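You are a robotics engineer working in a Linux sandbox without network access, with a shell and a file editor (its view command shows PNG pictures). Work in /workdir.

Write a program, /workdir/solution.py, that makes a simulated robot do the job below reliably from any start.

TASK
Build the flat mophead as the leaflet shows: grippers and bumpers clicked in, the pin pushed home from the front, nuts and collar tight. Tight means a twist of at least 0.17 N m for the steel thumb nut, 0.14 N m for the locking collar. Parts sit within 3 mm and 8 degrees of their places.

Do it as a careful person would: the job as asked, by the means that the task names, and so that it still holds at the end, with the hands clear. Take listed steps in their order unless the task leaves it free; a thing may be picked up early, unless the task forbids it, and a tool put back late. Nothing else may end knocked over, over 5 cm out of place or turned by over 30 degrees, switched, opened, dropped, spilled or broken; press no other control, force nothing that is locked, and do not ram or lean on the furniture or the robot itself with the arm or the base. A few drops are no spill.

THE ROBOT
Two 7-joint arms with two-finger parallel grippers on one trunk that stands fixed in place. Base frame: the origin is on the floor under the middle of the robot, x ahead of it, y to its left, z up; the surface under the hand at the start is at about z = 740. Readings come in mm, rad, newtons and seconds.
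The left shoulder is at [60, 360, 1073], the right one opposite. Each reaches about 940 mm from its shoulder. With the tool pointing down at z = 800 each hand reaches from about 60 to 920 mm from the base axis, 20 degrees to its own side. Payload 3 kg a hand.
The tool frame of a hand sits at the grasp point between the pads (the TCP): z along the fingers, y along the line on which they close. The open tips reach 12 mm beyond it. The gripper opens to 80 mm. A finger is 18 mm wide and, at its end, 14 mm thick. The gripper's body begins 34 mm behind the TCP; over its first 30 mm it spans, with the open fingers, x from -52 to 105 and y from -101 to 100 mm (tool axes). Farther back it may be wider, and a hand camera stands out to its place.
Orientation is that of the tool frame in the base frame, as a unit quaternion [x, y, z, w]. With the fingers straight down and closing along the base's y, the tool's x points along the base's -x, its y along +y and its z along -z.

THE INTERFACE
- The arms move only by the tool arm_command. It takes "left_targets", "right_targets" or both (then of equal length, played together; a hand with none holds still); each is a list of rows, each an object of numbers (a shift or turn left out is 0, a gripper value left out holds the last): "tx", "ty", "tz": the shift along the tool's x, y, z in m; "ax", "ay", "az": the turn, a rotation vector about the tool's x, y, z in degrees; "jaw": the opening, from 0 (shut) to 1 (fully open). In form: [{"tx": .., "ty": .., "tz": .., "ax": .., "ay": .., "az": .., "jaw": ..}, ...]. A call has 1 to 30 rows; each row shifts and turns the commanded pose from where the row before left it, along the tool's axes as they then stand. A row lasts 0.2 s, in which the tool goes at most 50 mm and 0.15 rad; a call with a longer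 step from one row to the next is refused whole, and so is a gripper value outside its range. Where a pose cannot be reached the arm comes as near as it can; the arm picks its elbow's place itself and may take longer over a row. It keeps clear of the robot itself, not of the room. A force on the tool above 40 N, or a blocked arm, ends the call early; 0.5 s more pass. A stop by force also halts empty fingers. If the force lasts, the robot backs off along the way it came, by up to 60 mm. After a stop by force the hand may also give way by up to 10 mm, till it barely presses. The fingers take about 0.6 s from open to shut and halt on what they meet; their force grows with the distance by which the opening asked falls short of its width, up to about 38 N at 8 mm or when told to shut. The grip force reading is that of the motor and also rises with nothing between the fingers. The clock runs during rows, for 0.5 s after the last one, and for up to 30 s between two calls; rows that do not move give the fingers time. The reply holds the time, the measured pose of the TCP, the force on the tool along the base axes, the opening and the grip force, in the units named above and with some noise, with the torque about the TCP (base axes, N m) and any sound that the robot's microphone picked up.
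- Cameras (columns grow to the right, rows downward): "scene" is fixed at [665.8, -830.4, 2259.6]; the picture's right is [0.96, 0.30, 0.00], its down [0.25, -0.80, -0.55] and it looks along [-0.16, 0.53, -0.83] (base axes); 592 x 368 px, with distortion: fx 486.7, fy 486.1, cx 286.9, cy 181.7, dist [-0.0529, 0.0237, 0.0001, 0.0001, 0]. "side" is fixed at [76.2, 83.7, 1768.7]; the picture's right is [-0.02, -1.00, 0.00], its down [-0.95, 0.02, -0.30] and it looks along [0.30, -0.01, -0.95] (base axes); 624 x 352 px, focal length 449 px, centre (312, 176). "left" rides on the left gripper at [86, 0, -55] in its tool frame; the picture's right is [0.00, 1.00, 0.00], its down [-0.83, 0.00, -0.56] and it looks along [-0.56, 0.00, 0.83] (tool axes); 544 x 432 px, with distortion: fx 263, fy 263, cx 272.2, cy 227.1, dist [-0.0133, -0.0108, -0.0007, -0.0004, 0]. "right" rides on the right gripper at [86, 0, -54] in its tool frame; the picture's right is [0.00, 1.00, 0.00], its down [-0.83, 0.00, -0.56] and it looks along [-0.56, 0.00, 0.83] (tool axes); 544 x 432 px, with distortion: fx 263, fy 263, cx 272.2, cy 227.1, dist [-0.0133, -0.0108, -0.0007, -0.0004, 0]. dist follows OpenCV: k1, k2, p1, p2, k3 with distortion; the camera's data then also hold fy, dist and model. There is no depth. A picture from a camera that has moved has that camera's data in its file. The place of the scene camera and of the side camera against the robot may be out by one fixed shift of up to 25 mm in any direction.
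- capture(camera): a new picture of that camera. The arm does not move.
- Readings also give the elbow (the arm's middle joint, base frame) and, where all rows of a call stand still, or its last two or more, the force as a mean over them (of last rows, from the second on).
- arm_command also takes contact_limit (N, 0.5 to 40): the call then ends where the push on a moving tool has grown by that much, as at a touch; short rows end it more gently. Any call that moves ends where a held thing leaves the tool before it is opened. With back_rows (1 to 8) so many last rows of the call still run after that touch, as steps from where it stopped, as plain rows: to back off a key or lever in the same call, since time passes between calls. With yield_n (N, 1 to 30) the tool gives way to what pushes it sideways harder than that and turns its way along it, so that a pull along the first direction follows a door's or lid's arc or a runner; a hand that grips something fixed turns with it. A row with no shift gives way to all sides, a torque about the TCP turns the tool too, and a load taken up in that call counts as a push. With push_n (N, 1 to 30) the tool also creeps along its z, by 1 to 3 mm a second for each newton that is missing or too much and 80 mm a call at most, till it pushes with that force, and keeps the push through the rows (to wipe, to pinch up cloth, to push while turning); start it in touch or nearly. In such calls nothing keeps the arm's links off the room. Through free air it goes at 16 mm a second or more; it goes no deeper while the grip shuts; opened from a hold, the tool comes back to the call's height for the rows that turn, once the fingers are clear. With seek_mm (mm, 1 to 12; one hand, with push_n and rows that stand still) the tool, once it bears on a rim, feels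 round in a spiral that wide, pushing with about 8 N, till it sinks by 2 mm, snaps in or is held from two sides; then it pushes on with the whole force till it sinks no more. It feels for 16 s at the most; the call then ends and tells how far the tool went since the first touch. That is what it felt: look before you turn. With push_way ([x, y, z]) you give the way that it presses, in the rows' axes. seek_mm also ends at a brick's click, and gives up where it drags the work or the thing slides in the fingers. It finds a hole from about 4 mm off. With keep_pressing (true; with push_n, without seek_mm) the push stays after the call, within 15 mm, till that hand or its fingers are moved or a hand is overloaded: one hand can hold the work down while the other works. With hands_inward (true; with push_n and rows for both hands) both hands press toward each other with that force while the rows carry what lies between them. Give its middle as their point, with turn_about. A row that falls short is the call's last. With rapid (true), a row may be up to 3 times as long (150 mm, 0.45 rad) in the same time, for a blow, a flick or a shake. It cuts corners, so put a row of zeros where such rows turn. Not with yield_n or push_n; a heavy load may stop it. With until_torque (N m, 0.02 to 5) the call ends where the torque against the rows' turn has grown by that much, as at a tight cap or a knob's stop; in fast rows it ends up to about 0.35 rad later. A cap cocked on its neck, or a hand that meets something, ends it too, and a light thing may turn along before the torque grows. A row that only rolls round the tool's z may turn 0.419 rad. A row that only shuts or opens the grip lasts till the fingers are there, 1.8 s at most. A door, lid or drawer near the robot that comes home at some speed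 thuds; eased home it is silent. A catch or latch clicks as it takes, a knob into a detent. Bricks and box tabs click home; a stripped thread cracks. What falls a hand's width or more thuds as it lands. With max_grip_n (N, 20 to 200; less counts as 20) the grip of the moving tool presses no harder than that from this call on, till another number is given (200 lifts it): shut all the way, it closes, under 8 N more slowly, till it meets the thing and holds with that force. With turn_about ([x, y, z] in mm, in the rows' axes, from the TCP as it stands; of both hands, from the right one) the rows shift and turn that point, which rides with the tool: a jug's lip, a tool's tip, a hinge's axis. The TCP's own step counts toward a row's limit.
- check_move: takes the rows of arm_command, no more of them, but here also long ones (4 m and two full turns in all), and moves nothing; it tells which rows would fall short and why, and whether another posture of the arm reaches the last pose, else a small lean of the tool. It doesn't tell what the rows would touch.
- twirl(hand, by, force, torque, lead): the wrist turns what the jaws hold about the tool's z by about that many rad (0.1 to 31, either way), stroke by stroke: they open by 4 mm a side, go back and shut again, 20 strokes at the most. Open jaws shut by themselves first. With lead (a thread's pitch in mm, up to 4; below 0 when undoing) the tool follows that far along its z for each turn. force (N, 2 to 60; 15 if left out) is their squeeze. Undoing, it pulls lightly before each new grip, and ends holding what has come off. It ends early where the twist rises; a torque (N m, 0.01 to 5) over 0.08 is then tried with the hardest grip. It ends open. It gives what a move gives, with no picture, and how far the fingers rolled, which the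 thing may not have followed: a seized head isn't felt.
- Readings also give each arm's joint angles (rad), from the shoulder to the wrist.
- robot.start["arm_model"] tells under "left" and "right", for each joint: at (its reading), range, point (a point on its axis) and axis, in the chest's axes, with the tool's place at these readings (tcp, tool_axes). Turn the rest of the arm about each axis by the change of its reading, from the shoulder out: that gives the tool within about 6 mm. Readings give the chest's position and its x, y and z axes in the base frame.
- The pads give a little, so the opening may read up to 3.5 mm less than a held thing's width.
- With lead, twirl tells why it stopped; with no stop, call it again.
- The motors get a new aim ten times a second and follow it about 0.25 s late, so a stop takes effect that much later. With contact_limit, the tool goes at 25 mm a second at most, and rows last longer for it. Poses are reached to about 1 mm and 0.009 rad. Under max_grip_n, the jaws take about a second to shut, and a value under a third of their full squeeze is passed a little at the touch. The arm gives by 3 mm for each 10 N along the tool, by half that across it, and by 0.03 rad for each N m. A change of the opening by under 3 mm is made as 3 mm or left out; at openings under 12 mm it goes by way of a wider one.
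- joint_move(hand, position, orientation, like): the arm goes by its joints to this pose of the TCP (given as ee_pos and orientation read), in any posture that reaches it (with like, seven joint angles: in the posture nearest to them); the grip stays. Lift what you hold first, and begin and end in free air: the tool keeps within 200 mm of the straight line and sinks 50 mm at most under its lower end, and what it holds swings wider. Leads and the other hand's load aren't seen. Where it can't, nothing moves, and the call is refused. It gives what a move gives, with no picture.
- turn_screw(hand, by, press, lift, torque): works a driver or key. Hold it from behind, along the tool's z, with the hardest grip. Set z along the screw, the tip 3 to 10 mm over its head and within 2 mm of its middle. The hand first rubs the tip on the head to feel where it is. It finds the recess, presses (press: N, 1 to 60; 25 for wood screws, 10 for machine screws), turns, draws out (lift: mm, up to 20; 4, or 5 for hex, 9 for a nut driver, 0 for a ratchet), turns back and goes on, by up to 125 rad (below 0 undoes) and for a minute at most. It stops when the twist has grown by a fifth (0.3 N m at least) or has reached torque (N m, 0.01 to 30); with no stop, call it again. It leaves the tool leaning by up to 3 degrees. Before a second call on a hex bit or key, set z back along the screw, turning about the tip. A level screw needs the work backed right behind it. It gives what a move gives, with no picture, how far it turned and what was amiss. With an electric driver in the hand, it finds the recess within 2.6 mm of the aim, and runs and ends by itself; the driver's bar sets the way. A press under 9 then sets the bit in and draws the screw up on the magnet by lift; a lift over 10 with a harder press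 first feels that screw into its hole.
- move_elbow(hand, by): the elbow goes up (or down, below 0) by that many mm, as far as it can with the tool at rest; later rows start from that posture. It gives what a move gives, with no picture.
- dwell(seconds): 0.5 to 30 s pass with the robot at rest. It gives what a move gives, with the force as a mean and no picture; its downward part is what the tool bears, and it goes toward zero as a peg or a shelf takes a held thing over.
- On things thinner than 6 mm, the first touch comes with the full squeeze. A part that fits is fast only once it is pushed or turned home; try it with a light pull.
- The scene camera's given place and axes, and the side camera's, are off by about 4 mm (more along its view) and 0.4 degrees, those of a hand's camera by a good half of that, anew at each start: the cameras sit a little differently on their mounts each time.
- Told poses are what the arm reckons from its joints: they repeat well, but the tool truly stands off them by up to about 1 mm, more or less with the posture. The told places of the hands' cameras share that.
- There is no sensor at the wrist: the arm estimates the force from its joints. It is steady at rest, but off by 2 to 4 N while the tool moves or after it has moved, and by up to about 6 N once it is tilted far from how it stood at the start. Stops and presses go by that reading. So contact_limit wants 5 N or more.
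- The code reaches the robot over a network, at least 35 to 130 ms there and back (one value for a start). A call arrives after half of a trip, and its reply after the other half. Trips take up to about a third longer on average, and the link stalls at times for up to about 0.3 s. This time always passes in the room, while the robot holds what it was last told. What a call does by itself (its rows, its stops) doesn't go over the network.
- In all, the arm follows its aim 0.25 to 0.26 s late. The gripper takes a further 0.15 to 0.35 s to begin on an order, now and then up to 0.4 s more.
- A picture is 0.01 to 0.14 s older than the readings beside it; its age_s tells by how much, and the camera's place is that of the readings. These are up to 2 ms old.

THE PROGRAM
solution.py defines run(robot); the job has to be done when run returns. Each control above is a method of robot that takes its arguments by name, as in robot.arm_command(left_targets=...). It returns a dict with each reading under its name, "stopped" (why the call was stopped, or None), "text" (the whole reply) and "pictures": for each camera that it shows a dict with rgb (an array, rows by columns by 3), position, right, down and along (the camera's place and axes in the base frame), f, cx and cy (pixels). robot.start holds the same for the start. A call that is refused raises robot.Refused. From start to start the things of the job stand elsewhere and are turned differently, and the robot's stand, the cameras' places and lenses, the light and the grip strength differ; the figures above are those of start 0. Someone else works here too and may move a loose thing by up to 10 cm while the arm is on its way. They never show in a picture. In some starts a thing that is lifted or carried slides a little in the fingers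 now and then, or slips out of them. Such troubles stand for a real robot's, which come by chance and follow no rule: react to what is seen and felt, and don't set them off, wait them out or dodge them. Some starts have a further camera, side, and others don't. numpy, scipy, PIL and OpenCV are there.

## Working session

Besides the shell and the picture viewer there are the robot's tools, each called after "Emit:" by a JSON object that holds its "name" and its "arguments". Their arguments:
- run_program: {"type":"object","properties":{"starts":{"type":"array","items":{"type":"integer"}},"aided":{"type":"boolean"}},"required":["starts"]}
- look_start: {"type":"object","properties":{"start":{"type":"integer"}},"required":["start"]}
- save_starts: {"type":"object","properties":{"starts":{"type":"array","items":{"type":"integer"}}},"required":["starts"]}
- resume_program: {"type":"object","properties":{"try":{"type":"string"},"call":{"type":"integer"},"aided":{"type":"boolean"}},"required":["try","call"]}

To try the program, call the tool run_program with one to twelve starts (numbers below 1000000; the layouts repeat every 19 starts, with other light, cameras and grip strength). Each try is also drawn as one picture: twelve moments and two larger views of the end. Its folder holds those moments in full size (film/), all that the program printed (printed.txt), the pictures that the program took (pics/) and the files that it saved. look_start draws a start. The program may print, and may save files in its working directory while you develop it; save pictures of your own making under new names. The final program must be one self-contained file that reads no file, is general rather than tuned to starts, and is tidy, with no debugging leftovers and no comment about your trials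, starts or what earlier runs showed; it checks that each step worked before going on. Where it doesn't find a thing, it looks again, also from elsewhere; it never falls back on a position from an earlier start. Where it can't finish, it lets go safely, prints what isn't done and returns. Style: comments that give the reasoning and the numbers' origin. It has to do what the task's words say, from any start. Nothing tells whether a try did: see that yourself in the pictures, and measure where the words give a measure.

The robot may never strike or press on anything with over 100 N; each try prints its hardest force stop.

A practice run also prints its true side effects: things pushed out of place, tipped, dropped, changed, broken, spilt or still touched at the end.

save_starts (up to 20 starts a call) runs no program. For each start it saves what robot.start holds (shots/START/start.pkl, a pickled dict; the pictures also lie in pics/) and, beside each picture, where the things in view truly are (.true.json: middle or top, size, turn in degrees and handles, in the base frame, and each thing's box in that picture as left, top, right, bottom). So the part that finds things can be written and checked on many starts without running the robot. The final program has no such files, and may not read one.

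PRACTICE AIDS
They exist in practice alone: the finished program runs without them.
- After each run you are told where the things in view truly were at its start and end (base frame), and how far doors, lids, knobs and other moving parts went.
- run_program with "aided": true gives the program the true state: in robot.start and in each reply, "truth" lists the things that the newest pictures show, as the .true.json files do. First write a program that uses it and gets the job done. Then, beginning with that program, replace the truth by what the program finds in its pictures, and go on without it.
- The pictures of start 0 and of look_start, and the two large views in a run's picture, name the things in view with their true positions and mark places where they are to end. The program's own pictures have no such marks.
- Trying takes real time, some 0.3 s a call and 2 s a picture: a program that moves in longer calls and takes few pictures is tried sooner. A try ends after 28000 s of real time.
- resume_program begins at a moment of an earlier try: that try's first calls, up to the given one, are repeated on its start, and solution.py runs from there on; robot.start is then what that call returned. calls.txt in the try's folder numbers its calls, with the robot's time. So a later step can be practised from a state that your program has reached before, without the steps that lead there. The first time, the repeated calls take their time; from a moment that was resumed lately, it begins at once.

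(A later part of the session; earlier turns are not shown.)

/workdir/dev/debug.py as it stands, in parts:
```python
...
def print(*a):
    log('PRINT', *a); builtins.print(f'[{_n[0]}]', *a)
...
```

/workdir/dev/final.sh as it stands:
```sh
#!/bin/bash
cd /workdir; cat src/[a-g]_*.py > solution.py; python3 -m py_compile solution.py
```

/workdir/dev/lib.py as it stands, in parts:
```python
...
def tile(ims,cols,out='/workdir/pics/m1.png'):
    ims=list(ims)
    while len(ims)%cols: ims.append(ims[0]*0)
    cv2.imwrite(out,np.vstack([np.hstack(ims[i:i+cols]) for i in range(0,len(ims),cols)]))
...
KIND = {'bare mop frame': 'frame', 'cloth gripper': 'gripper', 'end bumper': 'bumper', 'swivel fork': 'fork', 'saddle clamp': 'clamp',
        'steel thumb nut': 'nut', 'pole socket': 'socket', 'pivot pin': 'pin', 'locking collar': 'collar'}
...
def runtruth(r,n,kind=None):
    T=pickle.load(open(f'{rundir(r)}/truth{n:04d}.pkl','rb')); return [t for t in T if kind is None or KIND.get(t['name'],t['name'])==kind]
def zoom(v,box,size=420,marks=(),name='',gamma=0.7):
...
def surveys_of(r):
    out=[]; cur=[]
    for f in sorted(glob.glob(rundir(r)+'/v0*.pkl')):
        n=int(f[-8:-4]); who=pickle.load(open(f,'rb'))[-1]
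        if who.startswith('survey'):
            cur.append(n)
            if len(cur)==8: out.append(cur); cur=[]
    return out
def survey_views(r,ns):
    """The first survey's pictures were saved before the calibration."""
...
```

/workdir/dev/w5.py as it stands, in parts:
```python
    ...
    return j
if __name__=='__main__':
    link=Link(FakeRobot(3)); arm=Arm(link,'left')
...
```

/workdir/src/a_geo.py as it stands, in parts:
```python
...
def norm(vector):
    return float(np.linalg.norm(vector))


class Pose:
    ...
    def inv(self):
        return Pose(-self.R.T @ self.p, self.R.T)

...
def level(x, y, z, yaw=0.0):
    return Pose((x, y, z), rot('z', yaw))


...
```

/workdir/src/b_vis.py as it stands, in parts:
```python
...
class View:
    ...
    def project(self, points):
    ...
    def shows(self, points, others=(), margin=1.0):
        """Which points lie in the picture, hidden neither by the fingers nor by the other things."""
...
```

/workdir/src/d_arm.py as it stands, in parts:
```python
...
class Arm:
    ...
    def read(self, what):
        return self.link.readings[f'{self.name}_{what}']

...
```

```bash
cd /workdir && sed -n 270,530p src/g_job.py; dev/final.sh; cat dev/lib.py dev/debug.py dev/x_drop.py
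```

```text
    def inspect(self, arm, kind, seat, expected):
        """Checks by sight that a part has stayed where it was left."""
        view = arm.look()
        self.refit_frame(view, [])
        fit = self.bench.fit_built([view], kind, seat, (2, 2, 2, 1, 1, 2 * (kind not in ROUND)), offsets=[seat.inv @ expected])
        if fit.share < 0.3 or norm((self.bench.frame.pose @ expected).to(fit.pose)[:3]) > 5:
            self.bench.strike_off(seat)
            raise Trouble(f'the {PARTS[kind].name} does not sit in its place')

    def press(self, kind, seat):
        """Clicks in, with the shut tips, a part that was not heard to click in the fingers."""
        plan = self.planner.pressing(kind, seat)
        if plan is None:
            raise Trouble(f'no hand has room to press the {PARTS[kind].name}')
        _, arm, top = plan
        snaps = self.link.snaps
        self.park(self.other(arm))
        self.travel(arm, top.raised(45))
        arm.jaw(0)
        for force in (30, 33, 33):
            arm.go(top.raised(9))
            arm.feel(top.raised(-4))
            arm.push(force)
            if self.link.snaps > snaps:
                break
        else:
            print(f'A {PARTS[kind].name} made no click when pressed; it may have been in already.')
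        arm.go(top.raised(50))
        self.bench.fast.append(seat)

    def screw(self, kind, seat):
        """Screws a nut or the collar down in strokes, and tightens it."""
        thread, width = THREADS[kind], PARTS[kind].holds[0][3]
        tcp = (self.bench.frame.pose @ seat).raised(thread.height).p
        plan = self.planner.screwing(kind, tcp)
        if plan is None:
            raise Trouble(f'no hand has room to turn the {PARTS[kind].name}')
        _, arm, yaw, stroke = plan
        self.park(self.other(arm))
        self.travel(arm, downward(tcp, yaw).raised(50))
        arm.jaw(width + 10)
        view = arm.look()
        self.bench.check_unmoved(view)
        self.refit_frame(view, [])
        heights = [level(0, 0, up) for up in np.linspace(0, thread.length, 3)]
        fit = self.bench.fit_built([view], kind, seat, (2, 2, 1, 0, 0, 0), offsets=heights)
        if fit.share < 0.5:
            raise Trouble(f'the {PARTS[kind].name} is not on its thread')
        ready = downward((*fit.pose.p[:2], tcp[2]), yaw)
        arm.go(ready.raised(25))
        if arm.feel(ready, 8, 4) and arm.pose.p[2] > tcp[2] + 3:
            raise Trouble(f'the fingers do not pass round the {PARTS[kind].name}')

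        def twist(angle, torque):
            """One stroke at a time, so that the hand stays where it has room. Tells if the torque was met."""
            reply = self.link.call('twirl', hand=arm.name, by=np.radians(angle), torque=torque, lead=thread.pitch)
            arm.go(ready)
            return 'torque asked' in (reply['stopped'] or '')

        if not any(twist(stroke, thread.tight) for _ in range(int(2 * 360 * thread.length / thread.pitch / stroke))):
            raise Trouble(f'the {PARTS[kind].name} does not get tight')
        # Half as much again for margin, or as much as the pads can give before they slip.
        twist(30, 1.6 * thread.tight)
        arm.withdraw()
        self.inspect(arm, kind, seat, seat)
        self.bench.fast.append(seat)
        if kind == 'collar':
            self.bench.fast.remove(PIN_SEAT)    # twisting the collar works the pin out a little

    def insert_pin(self, plan):
        arm, helper = plan.arm, self.other(plan.arm)
        self.regrip_pin(plan)
        self.travel(arm, self.bench.frame.pose @ PIN_SEAT @ Pose((-PIN_STANDOFF, 0, 0)) @ arm.inhand.inv, flipped=True)
        goal = self.aim(arm, PIN_SEAT)
        way = (self.bench.frame.pose @ PIN_SEAT).R[:, 0]
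        try:
            self.hold_frame(helper)
            self.feed_pin(arm, goal, way)
            self.let_go(arm)
            self.bench.set_built(self.bench.built + [('pin', PIN_SEAT)])
            arm.go(arm.pose.moved(-30 * way), rest=1)
            self.push_pin_home(arm, 0)
        finally:
            helper.line(helper.pose.raised(70))
            self.park(helper)
            arm.line(arm.pose.moved(-20 * way), stride=10)      # so that the hand can rise past the socket

    def regrip_pin(self, plan):
        """Lays the pin at the planned spot, and takes it again at the slant at which it goes in."""
        arm = plan.arm
        # The jaws open by 2 mm a side only, so that the pin can't roll off while the hand tilts.
        pin = self.lay(arm, plan.place, 4)
        arm.go(arm.pose.raised(2), (pin.pose @ PIN_HOLD).raised(3), rest=1)
        self.refit(pin, [arm.look()])
        grasp = at_rest('pin', pin.pose.p[:2], plan.place.yaw) @ PIN_HOLD
        arm.go(grasp.raised(3))
        if arm.feel(grasp.raised(-4), 5, 1):
            arm.go(arm.pose.raised(1.2), rest=1)
        self.grip(arm, pin, plan.width)

    def feed_pin(self, arm, goal, way):
        """Aims, and feeds the held pin through the fork and the socket till it is all but home."""
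        def gap():
            return (goal.p - arm.pose.p) @ way

        def is_in(within):
            """A pin that has slid off the cheek also gets ahead, but off the hole's line."""
            return gap() < within and norm(np.cross(goal.p - arm.pose.p, way)) < 5

        for _ in range(3):
            for ahead in (50, 41):
                arm.go(goal.moved(-ahead * way), rest=1)
                goal = self.aim(arm, PIN_SEAT)
            arm.go(goal.moved(-36 * way), rest=1)
            arm.feel(goal.moved(2 * way), 6)
            if not is_in(28):
                arm.push(12, way, seek_mm=3)
            if is_in(28):
                # It catches as it enters the rear cheek. The held frame stands 14 N.
                arm.feel(goal.moved(4 * way), PARTS['pin'].push, 1)
            if is_in(8):
                return
            arm.line(arm.pose.moved((gap() - 50) * way), stride=3)
        raise Trouble('the pin does not go in')

    def hold_frame(self, arm):
        """Presses the loose frame to the table, on a rear gripper, turned to keep clear of the other hand."""
        frame = self.bench.frame.pose
        top = downward(frame((-arm.side * RING_X, RING_Y, PLATE + CLICKED['gripper'] + TIPS)), frame.yaw + 90 - arm.side * 140)
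        arm.jaw(0)
        self.travel(arm, top.raised(70))
        arm.go(top.raised(6))
        arm.feel(top.raised(-4))
        arm.push(30, keep_pressing=True)

    def push_pin_home(self, arm, least):
        """With the hand in front of the pin: pushes it in with the shut tips, so many times at least
        and till it is seen to be home. A picture places its head to about 1.5 mm."""
        for pushes in range(4):
            view = arm.look()
            self.refit_frame(view, [])
            home, fit = self.seat_by_base(view, 'pin', PIN_SEAT), self.bench.fit_pin([view])
            if fit.share < 0.4:
                raise Trouble('the pin is not in the fork')
            out = -home.to(fit.pose)[0]
            if out < 2.5 and pushes >= least:
                self.bench.fast.append(PIN_SEAT)
                return
            # At this slant the tips' front edge lies 15 mm ahead of the TCP and 3.7 mm under it.
            touch = level(*home.p, home.yaw) @ downward((-PIN_HEAD - 15, 0, 3.7), 180, PIN_TILT)
            way, back = home.R[:, 0], arm.pose
            arm.jaw(0)
            arm.go(touch.moved(-(out + 6) * way), rest=1)
            arm.feel(touch.moved(1.5 * way), 6 + out, 1)
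            arm.go(back, rest=1)
            arm.jaw(30)
        raise Trouble('the pin is not home')

    def return_to_pin(self):
        before = self.bench.frame.pose @ PIN_SEAT @ Pose((-35, 0, 0)) @ PIN_HOLD
        best = cheapest((self.planner.cost(arm, before, 30, [self.bench.frame], (0, 50), True), arm) for arm in self.arms)
        if best is None:
            raise Trouble('no hand gets in front of the pin')
        arm = best[1]
        self.park(self.other(arm))
        arm.jaw(30)
        self.travel(arm, before.moved(before.R[:, 2] * (-30, -30, 0)), flipped=True)
        arm.go(before, rest=1)
        self.push_pin_home(arm, 1)

    # The steps, and what is done when one goes wrong

    def free_pin(self):
        if self.planner.freeing_pin():
            self.move_aside(self.take(self.planner.freeing_pin))
        self.pin_is_free = True

    def fit_part(self, kind):
        """Puts one more part of a kind on the frame, after any moves that it takes to get at it."""
        moved = []
        while len(moved) < 5:
            plan = self.take(lambda: self.planner.next_move(kind, moved))
            if plan.seat is not None:
                return self.insert_pin(plan) if kind == 'pin' else self.mount(plan)
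            self.move_aside(plan)
            moved.append(plan.thing)
        raise Trouble(f'no hand can get at the {PARTS[kind].name}')

    def to_do(self):
        """The steps that remain, in the leaflet's order, each with its name."""
        if not self.pin_is_free:
            yield 'making room for the pin', self.free_pin
        for kind, part in PARTS.items():
            seats = [seat for built, seat in self.bench.built if built == kind]
            names = [f'{part.name} {k + 1}' if len(part.seats) > 1 else f'the {part.name}' for k in range(len(part.seats))]
            for name, seat in zip(names, seats):
                if seat in self.bench.fast:
                    continue
                if kind in CLICKED:
                    yield f'clicking in {name}', functools.partial(self.press, kind, seat)
                elif kind in THREADS:
                    yield f'tightening {name}', functools.partial(self.screw, kind, seat)
                elif kind == 'pin':
                    yield 'pushing the pin home', self.return_to_pin
            for name in names[len(seats):]:
                yield f'fitting {name}', functools.partial(self.fit_part, kind)

    def stand_clear(self, anywhere=False):
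        """Lays what is held at a free place, or just where it is, and takes the hands away."""
        for arm in sorted(self.arms, key=lambda arm: arm.pose.p[2]):
            if arm.load and arm.width > 8:
                if not anywhere:
                    arm.feel(arm.pose.at_height(max(arm.pose.p[2], TABLE + 110)), 15, 5)
                    self.travel(arm, (self.planner.putting_down(arm) @ arm.inhand.inv).raised(60))
                self.set_down(arm)
            arm.load = None
            if arm.pose.p[2] < TABLE + 160:
                arm.jaw(arm.width + 6)
                arm.line(arm.pose.raised(50))
            self.park(arm)

    def work(self):
        """Does step after step. After a trouble it clears the hands, looks round anew and sees what remains."""
        troubles, in_doubt = Counter(), True
        while True:
            name, step = next(self.to_do(), (None, None))
            if step is None or troubles[name] == TRIES:
                return
            try:
                if in_doubt:
                    self.stand_clear(anywhere=troubles[name] > 3)
                    self.survey(0.04 * max(troubles[name] - 1, 0))
                else:
                    step()
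                in_doubt = False
            except (Trouble, ValueError) as trouble:    # the latter from a picture with nothing to measure in it
                print(f'Trouble in {name}: {trouble}.')
                troubles[name] += 1
                in_doubt = True


def run(robot):
    job = Job(robot)
    job.work()
    for anywhere in (False, True):
        try:
            job.stand_clear(anywhere)
            break
        except Trouble as trouble:
            print(f'The hands are not clear: {trouble}.')
    undone = [name for name, _ in job.to_do()]
    print(f"Not done: {', '.join(undone)}." if undone else 'The mophead is built.')
import sys,glob,pickle,os,json
for _f in sorted(glob.glob('/workdir/src/[a-w]_*.py')): exec(compile(open(_f).read(),_f,'exec'))
Pose.lean = property(lambda self: float(np.degrees(np.arccos(min(1.0, abs(self.R[2, 2]))))))
Pose.__repr__ = lambda self: f'({self.p[0]:.1f}, {self.p[1]:.1f}, {self.p[2]:.1f}; yaw {self.yaw:.1f}, lean {self.lean:.1f})'
def overlay(v,fits,size=330,pad=12,name='',box=None):
    items=[(e,f.pose) for f in fits for e in f.edges if e.view is v]
    if box is None:
        px=np.vstack([v.project(P(e.points)) for e,P in items]) if items else np.array([[0,0],v.size])
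        lo=np.maximum(px.min(0)-pad,0).astype(int); hi=np.minimum(px.max(0)+pad,v.size).astype(int)
    else: lo,hi=np.array(box[:2]),np.array(box[2:])
    scale=size/max(hi-lo)
    im=(255*(v.rgb[lo[1]:hi[1],lo[0]:hi[0],::-1]/255.)**0.7).astype(np.uint8)
    im=cv2.resize(im,None,fx=scale,fy=scale,interpolation=cv2.INTER_CUBIC)
    for e,P in items:
        for p,w in zip(v.project(P(e.points)),e.weight*(np.abs(e.misses(P))<1)):
            q=(p-lo+0.5)*scale-0.5; cv2.circle(im,tuple((q*4).round().astype(int)),4,(0,255,0) if w>0.3 else (0,0,255),-1,cv2.LINE_AA,2)
    im=cv2.rotate(im,cv2.ROTATE_180); o=np.zeros((size+2,size+2,3),np.uint8); o[:im.shape[0],:im.shape[1]]=im
    cv2.putText(o,name,(3,12),0,0.45,(255,255,255),1)
    return o
def tile(ims,cols,out='/workdir/pics/m1.png'):
    ims=list(ims)
    while len(ims)%cols: ims.append(ims[0]*0)
    cv2.imwrite(out,np.vstack([np.hstack(ims[i:i+cols]) for i in range(0,len(ims),cols)]))
class FakeRobot:
    def __init__(s,i): s.start=pickle.load(open(f'/workdir/shots/{i}/start.pkl','rb'))
np.set_printoptions(precision=2, suppress=True, linewidth=200)
def loadv(f):
    rgb,p,R,focal,centre,dist,tp,tR=pickle.load(open(f,'rb'))
    v=View(dict(rgb=rgb,position=p,right=R[:,0],down=R[:,1],along=R[:,2],f=focal[0],fy=focal[1],cx=centre[0],cy=centre[1],dist=dist))
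    v.tool=Pose(tp,tR); return v
def crops(files,box=(172,230,372,400),size=420,cols=3,gamma=0.7):
    ims=[]
    for f in files:
        v=loadv(f); im=(255*(v.rgb[box[1]:box[3],box[0]:box[2],::-1]/255.)**gamma).astype(np.uint8)
        s=size/im.shape[1]; im=cv2.rotate(cv2.resize(im,None,fx=s,fy=s,interpolation=cv2.INTER_CUBIC),cv2.ROTATE_180)
        cv2.putText(im,os.path.basename(f)[:-4],(3,12),0,0.45,(255,255,255),1); ims.append(im)
    tile(ims,cols)
KIND = {'bare mop frame': 'frame', 'cloth gripper': 'gripper', 'end bumper': 'bumper', 'swivel fork': 'fork', 'saddle clamp': 'clamp',
        'steel thumb nut': 'nut', 'pole socket': 'socket', 'pivot pin': 'pin', 'locking collar': 'collar'}
def survey_of(i):
    d=glob.glob(f'/workdir/runs/02[678]_start{i+19}')[0]
    vs=[loadv(f) for f in sorted(glob.glob(d+'/v*.pkl'))]
    for v in vs: v.hand=[(fingers(80),v.tool,1.5)]
    return vs,pickle.load(open(d+'/truth.pkl','rb'))
def tint_of(vs):
    Q=mesh(np.arange(330,700,8),np.arange(-400,400,8),[740])
    return np.median(np.vstack([v.sample('log',v.project(Q[v.shows(Q)])[None])[0] for v in vs]),0)
def tinted(i):
    vs,T=survey_of(i)
    for grp in (vs[:4],vs[4:]):
        t=tint_of(grp)
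        for v in grp: v.tint=t
    return vs,T
def bench_of(i,n=None):
    d=pickle.load(open(f'/tmp/bench{i}.pkl' if n is None else f'{rundir(i)}/bench{n:04d}.pkl','rb')); B=Bench(); B.built=[(k,PARTS[k].seats[j]) for k,j in d.get('built',[])]; B.top,B.walls=d['top'],d['walls']
    B.frame=Thing('frame',Pose(*d['frame']),B.assembly(),0); B.loose=[Thing(k,Pose(p,R)) for k,p,R in d['loose']]
    B.fixed=[Thing('leaflet',Pose(*d['leaf']),pad=8)]+[Thing('clutter',Pose(p,R),[Box((-h[0],h[0]),(-h[1],h[1]),(0,22))]) for p,R,h in d['clutter'] if all(norm((p-t.pose.p)[:2])>15 for t in B.loose if t.kind=='collar')]
    return B
def rundir(r):
    a,_,b=str(r).partition('/'); return glob.glob(f'/workdir/runs/{int(a):03d}_start{b or "*"}')[0]
def runview(r,n):
    rgb,p,R,focal,centre,dist,tp,tR,w,tint,name,k,who=pickle.load(open(f'{rundir(r)}/v{n:04d}.pkl','rb'))
    v=View(dict(rgb=cv2.imdecode(rgb,1),position=p,right=R[:,0],down=R[:,1],along=R[:,2],f=focal[0],fy=focal[1],cx=centre[0],cy=centre[1],dist=dist),tint=tint)
    v.tool=Pose(tp,tR); v.hand=[(fingers(w),v.tool,1.5)]; v.who=who; v.name=name; v.w=w; return v
def runtruth(r,n,kind=None):
    T=pickle.load(open(f'{rundir(r)}/truth{n:04d}.pkl','rb')); return [t for t in T if kind is None or KIND.get(t['name'],t['name'])==kind]
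def zoom(v,box,size=420,marks=(),name='',gamma=0.7):
    lo,hi=np.array(box[:2]),np.array(box[2:]); scale=size/max(hi-lo)
    im=(255*(v.rgb[lo[1]:hi[1],lo[0]:hi[0],::-1]/255.)**gamma).astype(np.uint8)
    im=cv2.resize(im,None,fx=scale,fy=scale,interpolation=cv2.INTER_CUBIC)
    for px,ws in marks:
        for p,w in zip(px,ws):
            q=(p-lo+0.5)*scale-0.5; cv2.circle(im,tuple((q*4).round().astype(int)),4,(0,255,0) if w>0.3 else (0,0,255),-1,cv2.LINE_AA,2)
    im=cv2.rotate(im,cv2.ROTATE_180); o=np.zeros((size+2,size+2,3),np.uint8); o[:im.shape[0],:im.shape[1]]=im
    cv2.putText(o,name,(3,12),0,0.45,(255,255,255),1); return o
def surveys_of(r):
    out=[]; cur=[]
    for f in sorted(glob.glob(rundir(r)+'/v0*.pkl')):
        n=int(f[-8:-4]); who=pickle.load(open(f,'rb'))[-1]
        if who.startswith('survey'):
            cur.append(n)
            if len(cur)==8: out.append(cur); cur=[]
    return out
def survey_views(r,ns):
    """The first survey's pictures were saved before the calibration."""
    vs=[runview(r,n) for n in ns]
    if vs[0].tint is None:
        for grp in (vs[:4],vs[4:]):
            a=Arm.__new__(Arm); a.link=None; a.name=grp[0].name
            class L: readings={a.name+'_grip_width':grp[0].w}
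            a.link=L; a.calibrate(grp)
    return vs


# ======================= development hooks =======================
import pickle, sys, time, traceback, builtins
np.set_printoptions(precision=2, suppress=True, linewidth=200)
Pose.lean = property(lambda self: float(np.degrees(np.arccos(min(1.0, abs(self.R[2, 2]))))))
Pose.__repr__ = lambda self: f'({self.p[0]:.1f}, {self.p[1]:.1f}, {self.p[2]:.1f}; yaw {self.yaw:.1f}, lean {self.lean:.1f})'
_log = open('log.txt', 'w'); _n = [0, 0]; _job = [None]; _pics = [0]
def log(*a):
    t = _job[0].link.readings.get('time_s', 0) if _job[0] else 0
    _log.write(f'[{_n[0]} t{t:.0f}] ' + ' '.join(map(str, a)) + '\n'); _log.flush()
def print(*a):
    log('PRINT', *a); builtins.print(f'[{_n[0]}]', *a)
def _extra(rep):
    skip = ('left_', 'right_', 'chest', 'time_s', 'left joints', 'right joints', 'stops so far')
    return ' | '.join(l for l in rep['text'].split('\n') if not l.startswith(skip))
def _callers():
    return '<'.join(f.name for f in traceback.extract_stack()[::-1] if f.name in dir(Job) and not f.name.startswith('_') and f.name not in ('work', 'fit_part'))
_call = Link.call
def _logged(self, control, **kw):
    _n[0] += 1
    rep = _call(self, control, **kw)
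    if control != 'capture':
        name = kw.get('hand') or ('left' if 'left_targets' in kw else 'right')
        arm = _job[0].arms[name == 'right']
        opts = {k: v for k, v in kw.items() if k in ('contact_limit', 'push_n', 'seek_mm', 'by', 'torque')}
        ex = _extra(rep)
        log(' ', _callers(), name[0].upper(), 'J' if control == 'joint_move' else len(kw.get(name + '_targets', [])), opts or '', arm.pose, f"F{arm.force} Mz{arm.read('moment')[2]} w{arm.width} g{arm.read('gripper_force')}", ex[:330])
    elif rep.get('truth'):
        t = rep['truth']; t = t.get('things', []) if isinstance(t, dict) else t
        pickle.dump(t, open(f'truth{_n[0]:04d}.pkl', 'wb'))
    return rep
Link.call = _logged
_look = Arm.look
def _kept(self):
    view = _look(self); view.n = _n[0]
    rgb = cv2.imencode('.png', view.rgb)[1] if KEEP_RGB else None
    _pics[0] += 1
    pickle.dump((rgb, view.camera.p, view.camera.R, view.focal, view.centre, view.dist, view.tool.p, view.tool.R, self.width, self.tint, self.name, _pics[0], _callers()), open(f'v{_n[0]:04d}.pkl', 'wb'))
    return view
Arm.look = _kept
_fit_shape = fit_shape
_fits = []
def fit_shape(views, shape, pose, slack, others=(), reaches=(6, 4, 2.5, 2)):
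    fit = _fit_shape(views, shape, pose, slack, others, reaches)
    who = _callers()
    if not who.startswith('survey'):
        kind = next((k for k, s in SHAPES.items() if s is shape), 'frame' if len(shape) > 15 else 'held')
        log('    FIT', who, kind, fit.pose, f'share {fit.share:.2f} n {fit.count} d', pose.to(fit.pose))
        _fits.append((views[0].n, kind, who, fit.pose.p, fit.pose.R, fit.share, [(e.view.project(fit.pose(e.points)), e.weight * (np.abs(e.misses(fit.pose)) < 1)) for e in fit.edges if e.view is views[0]]))
    return fit
_survey = Bench.survey
def _surveyed(self, views, leniency=0.0):
    _survey(self, views, leniency)
    log('SURVEY frame', self.frame.pose, 'leaf', self.fixed[0].pose, self.top, self.walls, [(t.kind, t.pose) for t in self.loose], 'clutter', [t.pose.p[:2].round() for t in self.fixed[1:]])
    log('  fix', [(a.fix.p, a.tint) for a in _job[0].arms])
Bench.survey = _surveyed
_next = Planner.next_move
def _planned(self, kind, moved):
    B = self.bench
    pickle.dump(dict(top=B.top, walls=B.walls, frame=(B.frame.pose.p, B.frame.pose.R), built=[(k, PARTS[k].seats.index(s)) for k, s in B.built],
                     loose=[(t.kind, t.pose.p, t.pose.R) for t in B.loose], leaf=(B.fixed[0].pose.p, B.fixed[0].pose.R),
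                     clutter=[(t.pose.p, t.pose.R, t.shape[0].hi) for t in B.fixed[1:]]), open(f'bench{_n[0]:04d}.pkl', 'wb'))
    p = _next(self, kind, moved)
    log('PLAN', kind, p and (p.thing.kind, round(p.cost, 1), p.arm.name, 'grasp', p.start @ p.grip, 'w', p.width, 'seat', p.seat, 'tool', p.place @ p.grip))
    return p
Planner.next_move = _planned
_follow = Job.follow_load
def _followed(self, arm, view):
    before = arm.inhand
    out = _follow(self, arm, view)
    if arm.inhand is not before: print('slide', arm.load.kind, (arm.inhand @ before.inv).p, turn_of((arm.inhand @ before.inv).R))
    return out
Job.follow_load = _followed
_to_do = Job.to_do
def _listed(self):
    for k, item in enumerate(_to_do(self)):
        if k == 0: log('STEP', item[0])
        yield item
Job.to_do = _listed
_init = Job.__init__
def _inited(self, robot):
    _job[0] = self; _init(self, robot)
    self.bench.built = [(k, PARTS[k].seats[i]) for k, i in BUILT]
    self.bench.fast = [s for k, s in self.bench.built if k in TIGHT]
    self.pin_is_free = bool(BUILT)
    if robot.start['time_s'] > 1 and RESUME_LIFT:
        for arm in self.arms:
            if arm.pose.p[2] < 900: arm.line(arm.pose.at_height(940))
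Job.__init__ = _inited
_run = run
def run(robot):
    t0 = time.process_time()
    try:
        _run(robot)
    except Exception:
        print(traceback.format_exc()[-900:])
    pickle.dump(_fits, open('fits.pkl', 'wb'))
    print('cpu', round(time.process_time() - t0), 'pics', _pics[0])
KEEP_RGB, BUILT, TIGHT, RESUME_LIFT = True, [], ['gripper', 'bumper', 'nut'], True

def _drop(job, thing, rng):
    P = job.planner
    plan = job.take(lambda: P.relay(thing) if thing.kind == 'pin' else P.mounting(thing))
    arm, kind = plan.arm, thing.kind
    seat = PARTS[kind].seats[rng.integers(len(PARTS[kind].seats))]
    goal = (job.bench.frame.pose @ seat).p + (0, 0, PARTS[kind].entry + 45 + PARTS[kind].height)
    if kind == 'collar': goal[2] -= 60
    if kind == 'pin': goal[2] = 830
    start = arm.pose.at_height(max(arm.pose.p[2], TABLE + 65))
    for extra in (0, 30, 60, 100):
        a, b = start.raised(extra), Pose(goal + (0, 0, extra * 0.5), start.R)
        if arm.side * b.p[1] < -100: b.p[1] = -100 * arm.side
        way = [Pose(a.p + (b.p - a.p) * s, a.R) for s in np.linspace(0, 1, 12)]
        boxes = hand(arm.width) + [Box((-45, 45), (-20, 20), (0, PARTS[kind].height + 3))]
        if min(job.bench.rooms(w, boxes).min() for w in way) > 5: break
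    arm.go(a)
    n = max(3, int(norm(b.p - a.p) / 32)); k = int(rng.uniform(0.3, 1.05) * n)
    rows = [as_row(a.to(Pose(a.p + (b.p - a.p) / n, a.R))) for _ in range(n)] + [dict(STILL) for _ in range(3)]
    rows[max(0, k - 2)]['jaw'] = (arm.width + 4) / 80
    arm.load = None
    arm.rows(rows)
    log('DROP', kind, 'row', k, 'of', n, 'from', a, 'to', b)
    arm.line(arm.pose.raised(60))

def run(robot):
    job = Job(robot); job.stand_clear()
    rng = np.random.default_rng(int(abs(robot.start['pictures']['left']['rgb'].astype(int).sum()) % 100000))
    for r in range(7):
        try:
            job.survey()
        except Trouble as t:
            print('survey', t); break
        if r == 6: break
        kinds = [k for k in rng.permutation(['gripper', 'bumper', 'fork', 'clamp', 'nut', 'pin', 'collar']) if any(t.kind == k for t in job.bench.loose)][:4]
        for kind in kinds:
            things = [t for t in job.bench.loose if t.kind == kind]
            try:
                _drop(job, things[rng.integers(len(things))], rng)
            except Trouble as t:
                log('T', kind, t)
                for arm in job.arms:
                    arm.load = None; arm.jaw(arm.width + 8); arm.line(arm.pose.raised(60))
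```

```bash
cd /workdir && cat > dev/r1.py <<'E'
exec(open('dev/lib.py').read())
for K in (19,21,23,25,27,29,31,33):
    r=f'44/{K}'
    S=surveys_of(r)
    prev={}
    print('== start',K,len(S))
    for j,ns in enumerate(S):
        T={}
        for n in ns:
            try:
                for t in runtruth(r,n): T[(t['name'],tuple(np.round(t['centre'],-0).astype(int)//3))]=t
            except FileNotFoundError: pass
        T=list(T.values())
        fr=[t for t in T if t['name']=='bare mop frame'][0]
        F=level(*fr['centre'][:2],740,fr['yaw'])
        if j==0 and K==19: print(T[0])
        out=[]
        for t in T:
            k=KIND.get(t['name'])
            if k in (None,'frame','socket'): continue
            q=F.inv(t['centre'])
            key=(k,tuple(np.round(np.array(t['centre'])/4)))
            tilt=t.get('tilt',0) or 0
            on=abs(q[0])<205 and abs(q[1])<60
            if key in prev: continue
            prev[key]=1
            if j>0 and ((tilt>8 and k!='pin') or on): out.append(f"{k} f({q[0]:.0f},{q[1]:.0f},{q[2]:.0f}) t{tilt:.0f}")
        if j: print('  ',j,'; '.join(out))
E
python3 dev/r1.py; grep -c DROP runs/044_start*/log.txt
```

```text
== start 19 7
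{'name': 'bare mop frame', 'centre': [452.0, 61.0, 766.0], 'size': [380.0, 90.0, 52.0], 'yaw': -91.0, 'tilt': 0, 'foot_top_z': [740.0, 791.0]}
   1 nut f(96,4,23) t90; collar f(47,54,18) t25
   2 fork f(-22,-74,26) t20; bumper f(-0,17,24) t90; collar f(38,58,17) t21
   3 clamp f(-168,-83,14) t90; gripper f(-135,25,22) t180
   4 gripper f(4,-38,21) t38; bumper f(-103,70,20) t82; bumper f(1,18,24) t90; nut f(21,-84,10) t167
   5 clamp f(-66,-60,15) t13; fork f(-8,-67,25) t81; gripper f(29,-54,12) t43; nut f(23,-86,9) t168
   6 
== start 21 7
   1 nut f(103,-7,17) t0
   2 clamp f(19,60,15) t15; bumper f(90,66,15) t9
   3 fork f(-153,71,27) t14; nut f(-7,-12,17) t0
   4 clamp f(-60,-75,8) t180
   5 fork f(-154,71,27) t14; bumper f(27,-2,33) t6
   6 clamp f(-9,64,20) t90
== start 23 7
   1 fork f(-52,88,14) t90
   2 nut f(108,-61,13) t90
   3 gripper f(-3,-40,17) t0; bumper f(-217,21,14) t90
   4 clamp f(-4,13,18) t180; nut f(9,-36,17) t0
   5 
   6 gripper f(-60,-36,25) t90; bumper f(-128,4,23) t0
== start 25 7
   1 fork f(-60,-68,27) t26
   2 gripper f(40,-86,7) t180; nut f(186,-58,13) t90; collar f(19,42,21) t0
   3 
   4 gripper f(-168,-167,7) t180; bumper f(14,40,40) t0; collar f(20,42,21) t0
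   5 gripper f(-148,-96,7) t180
   6 clamp f(57,60,21) t149; fork f(-57,-70,27) t26; gripper f(-148,-97,7) t180; gripper f(-36,-123,7) t180; nut f(-54,-24,23) t90; bumper f(100,-3,22) t6
== start 27 7
   1 
   2 nut f(150,-43,17) t0
   3 fork f(-34,42,32) t0; bumper f(228,77,8) t180
   4 clamp f(8,-82,11) t171; fork f(-33,42,32) t0; gripper f(-276,-14,7) t180; bumper f(123,57,19) t166; collar f(27,76,20) t90
   5 clamp f(7,-85,11) t170; clamp f(-3,154,8) t180; gripper f(-6,-31,17) t0; bumper f(98,58,16) t170
   6 gripper f(-239,-4,7) t180; bumper f(-271,52,8) t180; nut f(102,-35,17) t3
== start 29 7
   1 
   2 clamp f(-199,-95,8) t180; fork f(-87,-74,27) t20
   3 nut f(54,-32,17) t0
runs/044_start19/log.txt:16
runs/044_start21/log.txt:17
runs/044_start23/log.txt:21
runs/044_start25/log.txt:19
runs/044_start27/log.txt:22
runs/044_start29/log.txt:15
runs/044_start31/log.txt:23
runs/044_start33/log.txt:19Traceback (most recent call last):
  File "/workdir/dev/r1.py", line 14, in <module>
    fr=[t for t in T if t['name']=='bare mop frame'][0]
       ~~~~~~~~~~~~~~~~~~~~~~~~~~~~~~~~~~~~~~~~~~~~~^^^
IndexError: list index out of range
```

```bash
cd /workdir && sed -i "s/        fr=\[t for t in T if t\['name'\]=='bare mop frame'\]\[0\]/        fr=([t for t in T if t['name']=='bare mop frame'] or [fr])[0]/" dev/r1.py && python3 dev/r1.py | tail -22; cat dev/st.py; for b in 032 033 034 035 036 037 038 039 040 041 042 043; do grep -H "PRINT.*\(slipped\|slides\|shifted\)" runs/${b}_start*/log.txt 2>/dev/null | sed 's/runs\///; s/\/log.txt//' | cut -c1-150; done
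```

```text
   6 gripper f(-239,-4,7) t180; bumper f(-271,52,8) t180; nut f(102,-35,17) t3
== start 29 7
   1 
   2 clamp f(-199,-95,8) t180; fork f(-87,-74,27) t20
   3 nut f(54,-32,17) t0
   4 
   5 clamp f(-68,-27,18) t0; clamp f(71,-75,26) t90; fork f(-42,-71,27) t13; nut f(53,-32,17) t0; nut f(29,-58,7) t180
   6 
== start 31 7
   1 bumper f(-266,23,14) t90
   2 gripper f(-261,-192,7) t180; bumper f(117,103,8) t180
   3 fork f(-75,-59,22) t68; collar f(26,53,18) t24
   4 gripper f(-223,-134,7) t180
   5 fork f(-72,-63,21) t73; pin f(79,-37,17) t27; gripper f(-93,-25,17) t0; bumper f(36,93,23) t159; nut f(-9,-6,17) t0
   6 clamp f(-146,-107,8) t180; fork f(-68,-65,20) t74; pin f(69,-30,17) t56; gripper f(-155,15,25) t90; nut f(19,-100,10) t167
== start 33 7
   1 nut f(152,-25,17) t180
   2 clamp f(-66,140,14) t90; gripper f(59,63,15) t90
   3 gripper f(134,77,7) t180; bumper f(34,40,23) t18; nut f(166,-78,7) t180
   4 pin f(-11,-51,13) t100; gripper f(-221,-78,7) t180; bumper f(83,93,19) t15
   5 clamp f(119,7,21) t11; gripper f(-152,-42,17) t0; collar f(44,155,11) t180
   6 nut f(75,-24,17) t180; collar f(35,114,11) t180
# summary of the runs of one batch
import sys,re,glob
for d in sorted(glob.glob(f'/workdir/runs/{int(sys.argv[1]):03d}_*'),key=lambda d:int(d.split('start')[1])):
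    s=int(d.split('start')[1]); L=open(d+'/log.txt').read().split('\n')
    out=[]
    for k,l in enumerate(L):
        m=re.match(r'\[(\d+) t\d+\] +(.*)',l)
        if not m: continue
        t=m[2]
        if 'left the tool' in t and not t.startswith('PRINT'): out.append(f"{m[1]} SLIP {t.split()[0]} z{float(re.search(r'[(][^,]+, [^,]+, ([0-9.]+)',t)[1])-740:.0f}")
        elif t.startswith('PRINT') and not re.match(r'PRINT (slide|cpu|The mophead)',t) and 'slipped' not in t: out.append(f'{m[1]} {t[6:].replace("Trouble: ","")[:70]}')
        elif 'passed its limit' in t: out.append(f"{m[1]} 40N {t.split()[0]}")
        elif 'leant' in t: out.append(f"{m[1]} LEANT {t.split()[0]}")
        elif 'blocked' in t: out.append(f"{m[1]} BLOCKED {t.split()[0]}")
    print(s,f'L{s%19}',open(d+'/calls.txt').read().split('\n')[-2].split(' s ')[0],'BUILT' if any('mophead is built' in l for l in L) else 'FAIL','; '.join(out))
033_start40:[367 t632] PRINT Trouble: the thumb nut has shifted far in the fingers.
035_start56:[240 t316] PRINT Trouble: the thumb nut has slipped from the fingers.
035_start58:[389 t886] PRINT Trouble: the socket has slipped from the fingers.
035_start65:[405 t842] PRINT Trouble: the socket has slipped from the fingers.
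036_start72:[404 t888] PRINT Trouble: the pin has slipped from the fingers.
038_start117:[424 t890] PRINT Trouble: the pin has slipped from the fingers.
039_start118:[127 t1203] PRINT Trouble in fitting the pin: the pin has shifted far in the fingers.
040_start132:[152 t199] PRINT Trouble in fitting bumper 2: the bumper has slipped from the fingers.
040_start132:[433 t891] PRINT Trouble in fitting the pin: the pin has slipped from the fingers.
042_start140:[242 t320] PRINT Trouble in fitting clamp 2: the clamp has shifted far in the fingers.
042_start141:[203 t255] PRINT Trouble in fitting clamp 1: the clamp has shifted far in the fingers.
042_start144:[298 t546] PRINT Trouble in fitting thumb nut 2: the thumb nut has slipped from the fingers.
042_start146:[156 t202] PRINT Trouble in fitting bumper 2: the bumper has shifted far in the fingers.
042_start146:[417 t883] PRINT Trouble in fitting the socket: the socket has slipped from the fingers.
042_start146:[451 t931] PRINT Trouble in fitting the socket: the socket has slipped from the fingers.
043_start157:[367 t789] PRINT Trouble in fitting the socket: the socket slides down in the fingers.
043_start160:[181 t227] PRINT Trouble in fitting the fork: the fork has slipped from the fingers.
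043_start162:[221 t289] PRINT Trouble in fitting the fork: the fork has slipped from the fingers.
```

```bash
cd /workdir && for b in 033 035 036 038 040 042 043; do echo "-- $b"; python3 dev/st.py $b | cut -c1-260; done
```

```text
-- 033
40 L2 593 1190.1 BUILT 56 SLIP travel<mount z74; 56 the left hand was held up: stopped (left hand): the held thing left th; 90 SLIP take z68; 90 the left hand was held up: stopped in row 2 (left hand): the held thin; 229 40N lower<mount; 367 the thumb nut has 
41 L3 490 970.4 FAIL 61 40N lower<mount; 87 40N lower<mount; 96 the cloth gripper is not where it was.; 442 SLIP travel<insert_pin z164; 442 the right hand was held up: stopped (right hand): the held thing left ; 489 joint_move was refused: it found no way the
42 L4 345 598.7 FAIL 305 SLIP travel<mount z130; 305 the right hand was held up: stopped (right hand): the held thing left ; 329 the part was not found, or no hand can get at it.; 345 the part was not found, or no hand can get at it.; 345 Not done: thumb nut 2
43 L5 496 1050.1 BUILT 
44 L6 490 1076.4 BUILT 
46 L8 496 1086.5 BUILT 163 40N lower<mount
47 L9 511 1085.7 BUILT 
48 L10 523 1111.6 BUILT 129 40N lower<mount
50 L12 518 1077.6 BUILT 50 the cloth gripper is not where it was.; 171 40N lower<mount
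51 L13 502 1049.2 BUILT 
53 L15 527 1104.5 BUILT 393 SLIP travel<lay<insert_pin z74; 393 the left hand was held up: stopped in row 1 (left hand): the held thin
54 L16 467 930.3 FAIL 415 SLIP lay<insert_pin z44; 415 the free spot is taken.; 466 joint_move was refused: it found no way there; nothing moved.; 467 there is no free place for the pin.; 468 The hands are not clear: there is no free place for the pin.; 468 No
-- 035
55 L17 510 1075.1 BUILT 417 40N lay<insert_pin
56 L18 516 1121.9 BUILT 240 SLIP take z41
57 L0 591 1205.5 BUILT 138 40N lower<mount; 399 the left hand was held up: out of reach.; 402 the left hand was held up: out of reach.; 405 the left hand was held up: out of reach.; 408 the left hand was held up: out of reach.; 459 the left hand was held up: o
58 L1 560 1213.0 BUILT 60 40N lower<mount; 394 the free spot is taken.; 398 the free spot is taken.; 404 the free spot is taken.
59 L2 536 1153.5 BUILT 298 the thumb nut is not where it was.
60 L3 516 1105.1 BUILT 25 the cloth gripper is not where it was.; 90 40N lower<mount; 140 40N lower<mount
61 L4 488 1042.3 BUILT 
62 L5 501 1071.8 BUILT 
63 L6 498 1098.8 BUILT 148 40N lower<mount
64 L7 566 1146.4 BUILT 163 the bumper is not where it was.; 437 the pin is not where it was.
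65 L8 575 1186.0 BUILT 206 the clamp is not where it was.; 409 the free spot is taken.; 414 the free spot is taken.; 418 the free spot is taken.
66 L9 571 1200.8 BUILT 407 the pin is not where it was.; 436 the pin is not where it was.
-- 036
67 L10 582 1241.4 BUILT 279 the clamp does not go in.
68 L11 498 1098.2 BUILT 
69 L12 498 1087.5 BUILT 
70 L13 540 1151.5 BUILT 209 the clamp is not where it was.
71 L14 579 1209.2 BUILT 318 the part was not found, or no hand can get at it.
72 L15 540 1174.7 BUILT 404 SLIP try_routes<travel<lay<insert_pin z70
73 L16 510 1117.6 BUILT 124 40N lower<mount
76 L0 510 1058.3 BUILT 137 40N lower<mount; 318 a collar is no longer where it was.
90 L14 560 1181.5 BUILT 
95 L0 490 1062.0 BUILT 42 40N lower<mount; 67 40N lower<mount
109 L14 573 1167.1 BUILT 317 the part was not found, or no hand can get at it.
114 L0 495 1077.3 BUILT 91 40N lower<mount
-- 038
115 L1 516 1155.3 BUILT 
116 L2 496 1069.3 BUILT 
117 L3 552 1161.9 BUILT 222 the clamp is not where it was.; 424 SLIP try_routes<travel<lay<insert_pin z119
118 L4 724 1287.6 FAIL 168 40N press<mount; 168 the right hand was held up: stopped in row 3 (right hand): the force o; 244 the clamp is not where it was.; 520 the pin is not home.; 559 the socket is not in its place.; 599 the socket is not in its place.; 640 
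119 L5 488 1076.7 BUILT 
120 L6 491 1090.2 BUILT 
121 L7 508 1078.5 BUILT 
122 L8 532 1139.2 BUILT 25 the cloth gripper is not where it was.
123 L9 504 1067.0 BUILT 
124 L10 520 1139.3 BUILT 49 the cloth gripper is not where it was.
128 L14 567 1177.3 BUILT 311 the part was not found, or no hand can get at it.
147 L14 572 1189.7 BUILT 
-- 040
125 L11 485 1096.0 BUILT 
126 L12 507 1128.2 BUILT 61 40N lower<mount
127 L13 490 1052.2 BUILT 
129 L15 502 1092.8 BUILT 
130 L16 518 1093.3 BUILT 297 Trouble in fitting thumb nut 2: the thumb nut is not where it was.
131 L17 509 1053.9 BUILT 
132 L18 575 1190.3 BUILT 152 SLIP try_routes<travel<mount z65; 433 SLIP lay<regrip_pin<insert_pin z65
133 L0 485 1082.1 BUILT 134 40N lower<mount
134 L1 586 1325.3 BUILT 136 40N lower<mount; 137 Trouble in fitting cloth gripper 4: the cloth gripper does not go in.
135 L2 494 1058.8 BUILT 
136 L3 576 1197.2 BUILT 309 Trouble in fitting thumb nut 2: the thumb nut is not where it was.; 439 LEANT regrip_pin<insert_pin; 439 Trouble in fitting the pin: the left hand was held up: stopped in row ; 440 LEANT stand_clear; 441 LEANT stand_clear
137 L4 533 1211.8 BUILT 238 Trouble in fitting thumb nut 1: the thumb nut is not where it was.
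-- 042
138 L5 491 1109.3 BUILT 
139 L6 496 1087.5 BUILT 
140 L7 547 1182.9 BUILT 242 Trouble in fitting clamp 2: the clamp has shifted far in the fingers.
141 L8 537 1144.9 BUILT 203 Trouble in fitting clamp 1: the clamp has shifted far in the fingers.
142 L9 505 1101.3 BUILT 
143 L10 507 1033.5 FAIL 161 Trouble in fitting bumper 2: the bumper is not where it was.; 418 Trouble in fitting the pin: the part was not found, or no hand can get; 439 Trouble in fitting the pin: the part was not found, or no hand can get; 457 Trouble in fit
144 L11 521 1107.4 BUILT 298 SLIP grip<take z42
145 L12 498 1087.8 BUILT 113 40N lower<mount
146 L13 683 1358.4 BUILT 156 Trouble in fitting bumper 2: the bumper has shifted far in the fingers; 417 SLIP try_routes<travel<mount z137; 451 SLIP set_down<grip<take z47; 474 Trouble in fitting the socket: the part was not found, or no hand can 
148 L15 497 1129.8 BUILT 40 40N lower<mount; 86 40N lower<mount
149 L16 522 1111.3 BUILT 73 40N lower<mount
150 L17 564 1201.0 BUILT 26 Trouble in fitting cloth gripper 1: the cloth gripper is not where it 
-- 043
151 L18 545 1173.7 BUILT 192 Trouble in fitting the fork: the fork is not where it was.
152 L0 530 1135.2 BUILT 74 40N press; 96 40N lower<mount
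153 L1 543 1278.2 BUILT 
154 L2 535 1127.7 BUILT 24 Trouble in fitting cloth gripper 1: the cloth gripper is not where it ; 90 40N lower<mount
155 L3 517 1126.8 BUILT 145 Trouble in fitting bumper 2: a fork is no longer where it was.
156 L4 615 1245.8 BUILT 74 Trouble in fitting cloth gripper 3: the cloth gripper is not where it ; 205 Trouble in fitting bumper 2: the right hand was held up: out of reach.
157 L5 526 1100.8 BUILT 367 Trouble in fitting the socket: the socket slides down in the fingers.
158 L6 525 1157.4 BUILT 122 Trouble in fitting bumper 1: the bumper is not where it was.
159 L7 579 1216.5 BUILT 48 Trouble in fitting cloth gripper 2: the cloth gripper is not where it ; 345 Trouble in fitting thumb nut 2: the part was not found, or no hand can
160 L8 273 368.9 FAIL 181 SLIP try_routes<travel<mount z108; 205 Trouble in fitting the fork: the part was not found, or no hand can ge; 221 Trouble in fitting the fork: the part was not found, or no hand can ge; 239 Trouble in fitting the fork: the part was n
161 L9 606 1267.2 BUILT 179 Trouble in fitting the fork: the fork is not where it was.; 443 Trouble in fitting the socket: the jaws shut on 26.6 mm, not on the so
162 L10 312 440.4 FAIL 221 SLIP try_routes<travel<mount z103; 244 Trouble in fitting the fork: the part was not found, or no hand can ge; 260 Trouble in fitting the fork: the part was not found, or no hand can ge; 278 Trouble in fitting the fork: the part was 
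```

```bash
cd /workdir && cat > dev/r2.py <<'E'
exec(open('dev/lib.py').read())
def truths(r,ns):
    T={}
    for n in ns:
        try:
            for t in runtruth(r,n): T[(t['name'],tuple(np.round(np.array(t['centre'])/3)))]=t
        except FileNotFoundError: pass
    out=[]
    for t in T.values():
        if all(u['name']!=t['name'] or norm(np.subtract(u['centre'],t['centre']))>6 for u in out): out.append(t)
    return out
def cases():
    C=[]
    for K in (19,21,23,25,27,29,31,33):
        r=f'44/{K}'; seen=[]
        for j,ns in enumerate(surveys_of(r)):
            T=truths(r,ns)
            fr=([t for t in T if t['name']=='bare mop frame'] or [fr])[0]
            F=level(*fr['centre'][:2],740,fr['yaw'])
            for t in T:
                k=KIND.get(t['name'])
                if k in (None,'frame','socket'): continue
                q=F.inv(t['centre']); tilt=t.get('tilt',0) or 0
                if any(k==a and norm(np.subtract(t['centre'],b))<8 and abs(tilt-c)<12 for a,b,c in seen): continue
                seen.append((k,t['centre'],tilt))
                if j>0 and ((tilt>8 and k!='pin') or (abs(q[0])<205 and abs(q[1])<60)): C.append((r,j,k,t,q))
    return C
if __name__=='__main__':
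    C=cases(); pickle.dump(C,open('dev/cases.pkl','wb'))
    from collections import Counter
    print(len(C),Counter(c[2] for c in C))
    kinds=sys.argv[1].split(',')
    ims=[]
    for i,(r,j,k,t,q) in enumerate(C):
        if k not in kinds: continue
        vs=survey_views(r,surveys_of(r)[j]); c=np.array(t['centre'])
        vs=sorted([v for v in vs if v.shows(c[None])[0]],key=lambda v:norm(v.camera.p-c))
        if not vs: continue
        v=vs[0]; px=v.project(c).astype(int); h=36 if k not in('bumper','fork') else 50
        px=np.clip(px,h,v.size-h)
        ims.append(zoom(v,(*(px-h),*(px+h)),200,name=f"{i} {k} t{t['tilt']:.0f} z{q[2]:.0f}"))
    tile(ims,7)
E
python3 dev/r2.py nut,clamp
```

```text
89 Counter({'gripper': 20, 'nut': 17, 'bumper': 17, 'clamp': 15, 'fork': 10, 'collar': 7, 'pin': 3})
```

View /workdir/pics/m1.png

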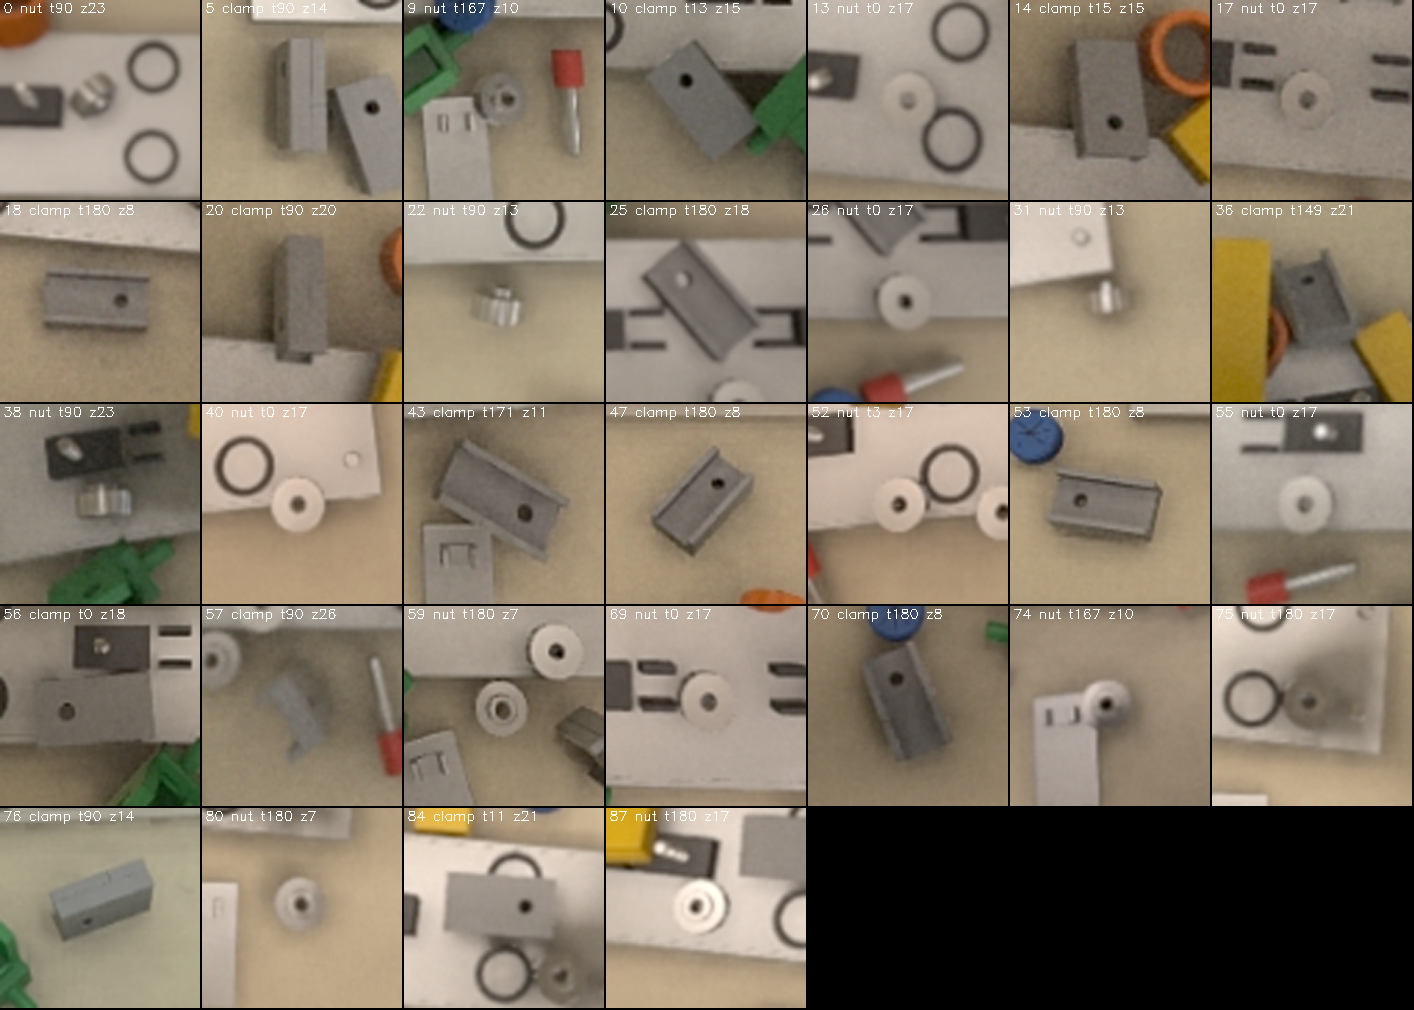

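```bash
cd /workdir && python3 dev/r2.py gripper,bumper,fork,collar,pin && python3 -c "
import cv2
im=cv2.imread('/workdir/pics/m1.png'); print(im.shape)"
```

```text
89 Counter({'gripper': 20, 'nut': 17, 'bumper': 17, 'clamp': 15, 'fork': 10, 'collar': 7, 'pin': 3})
(1818, 1414, 3)
```

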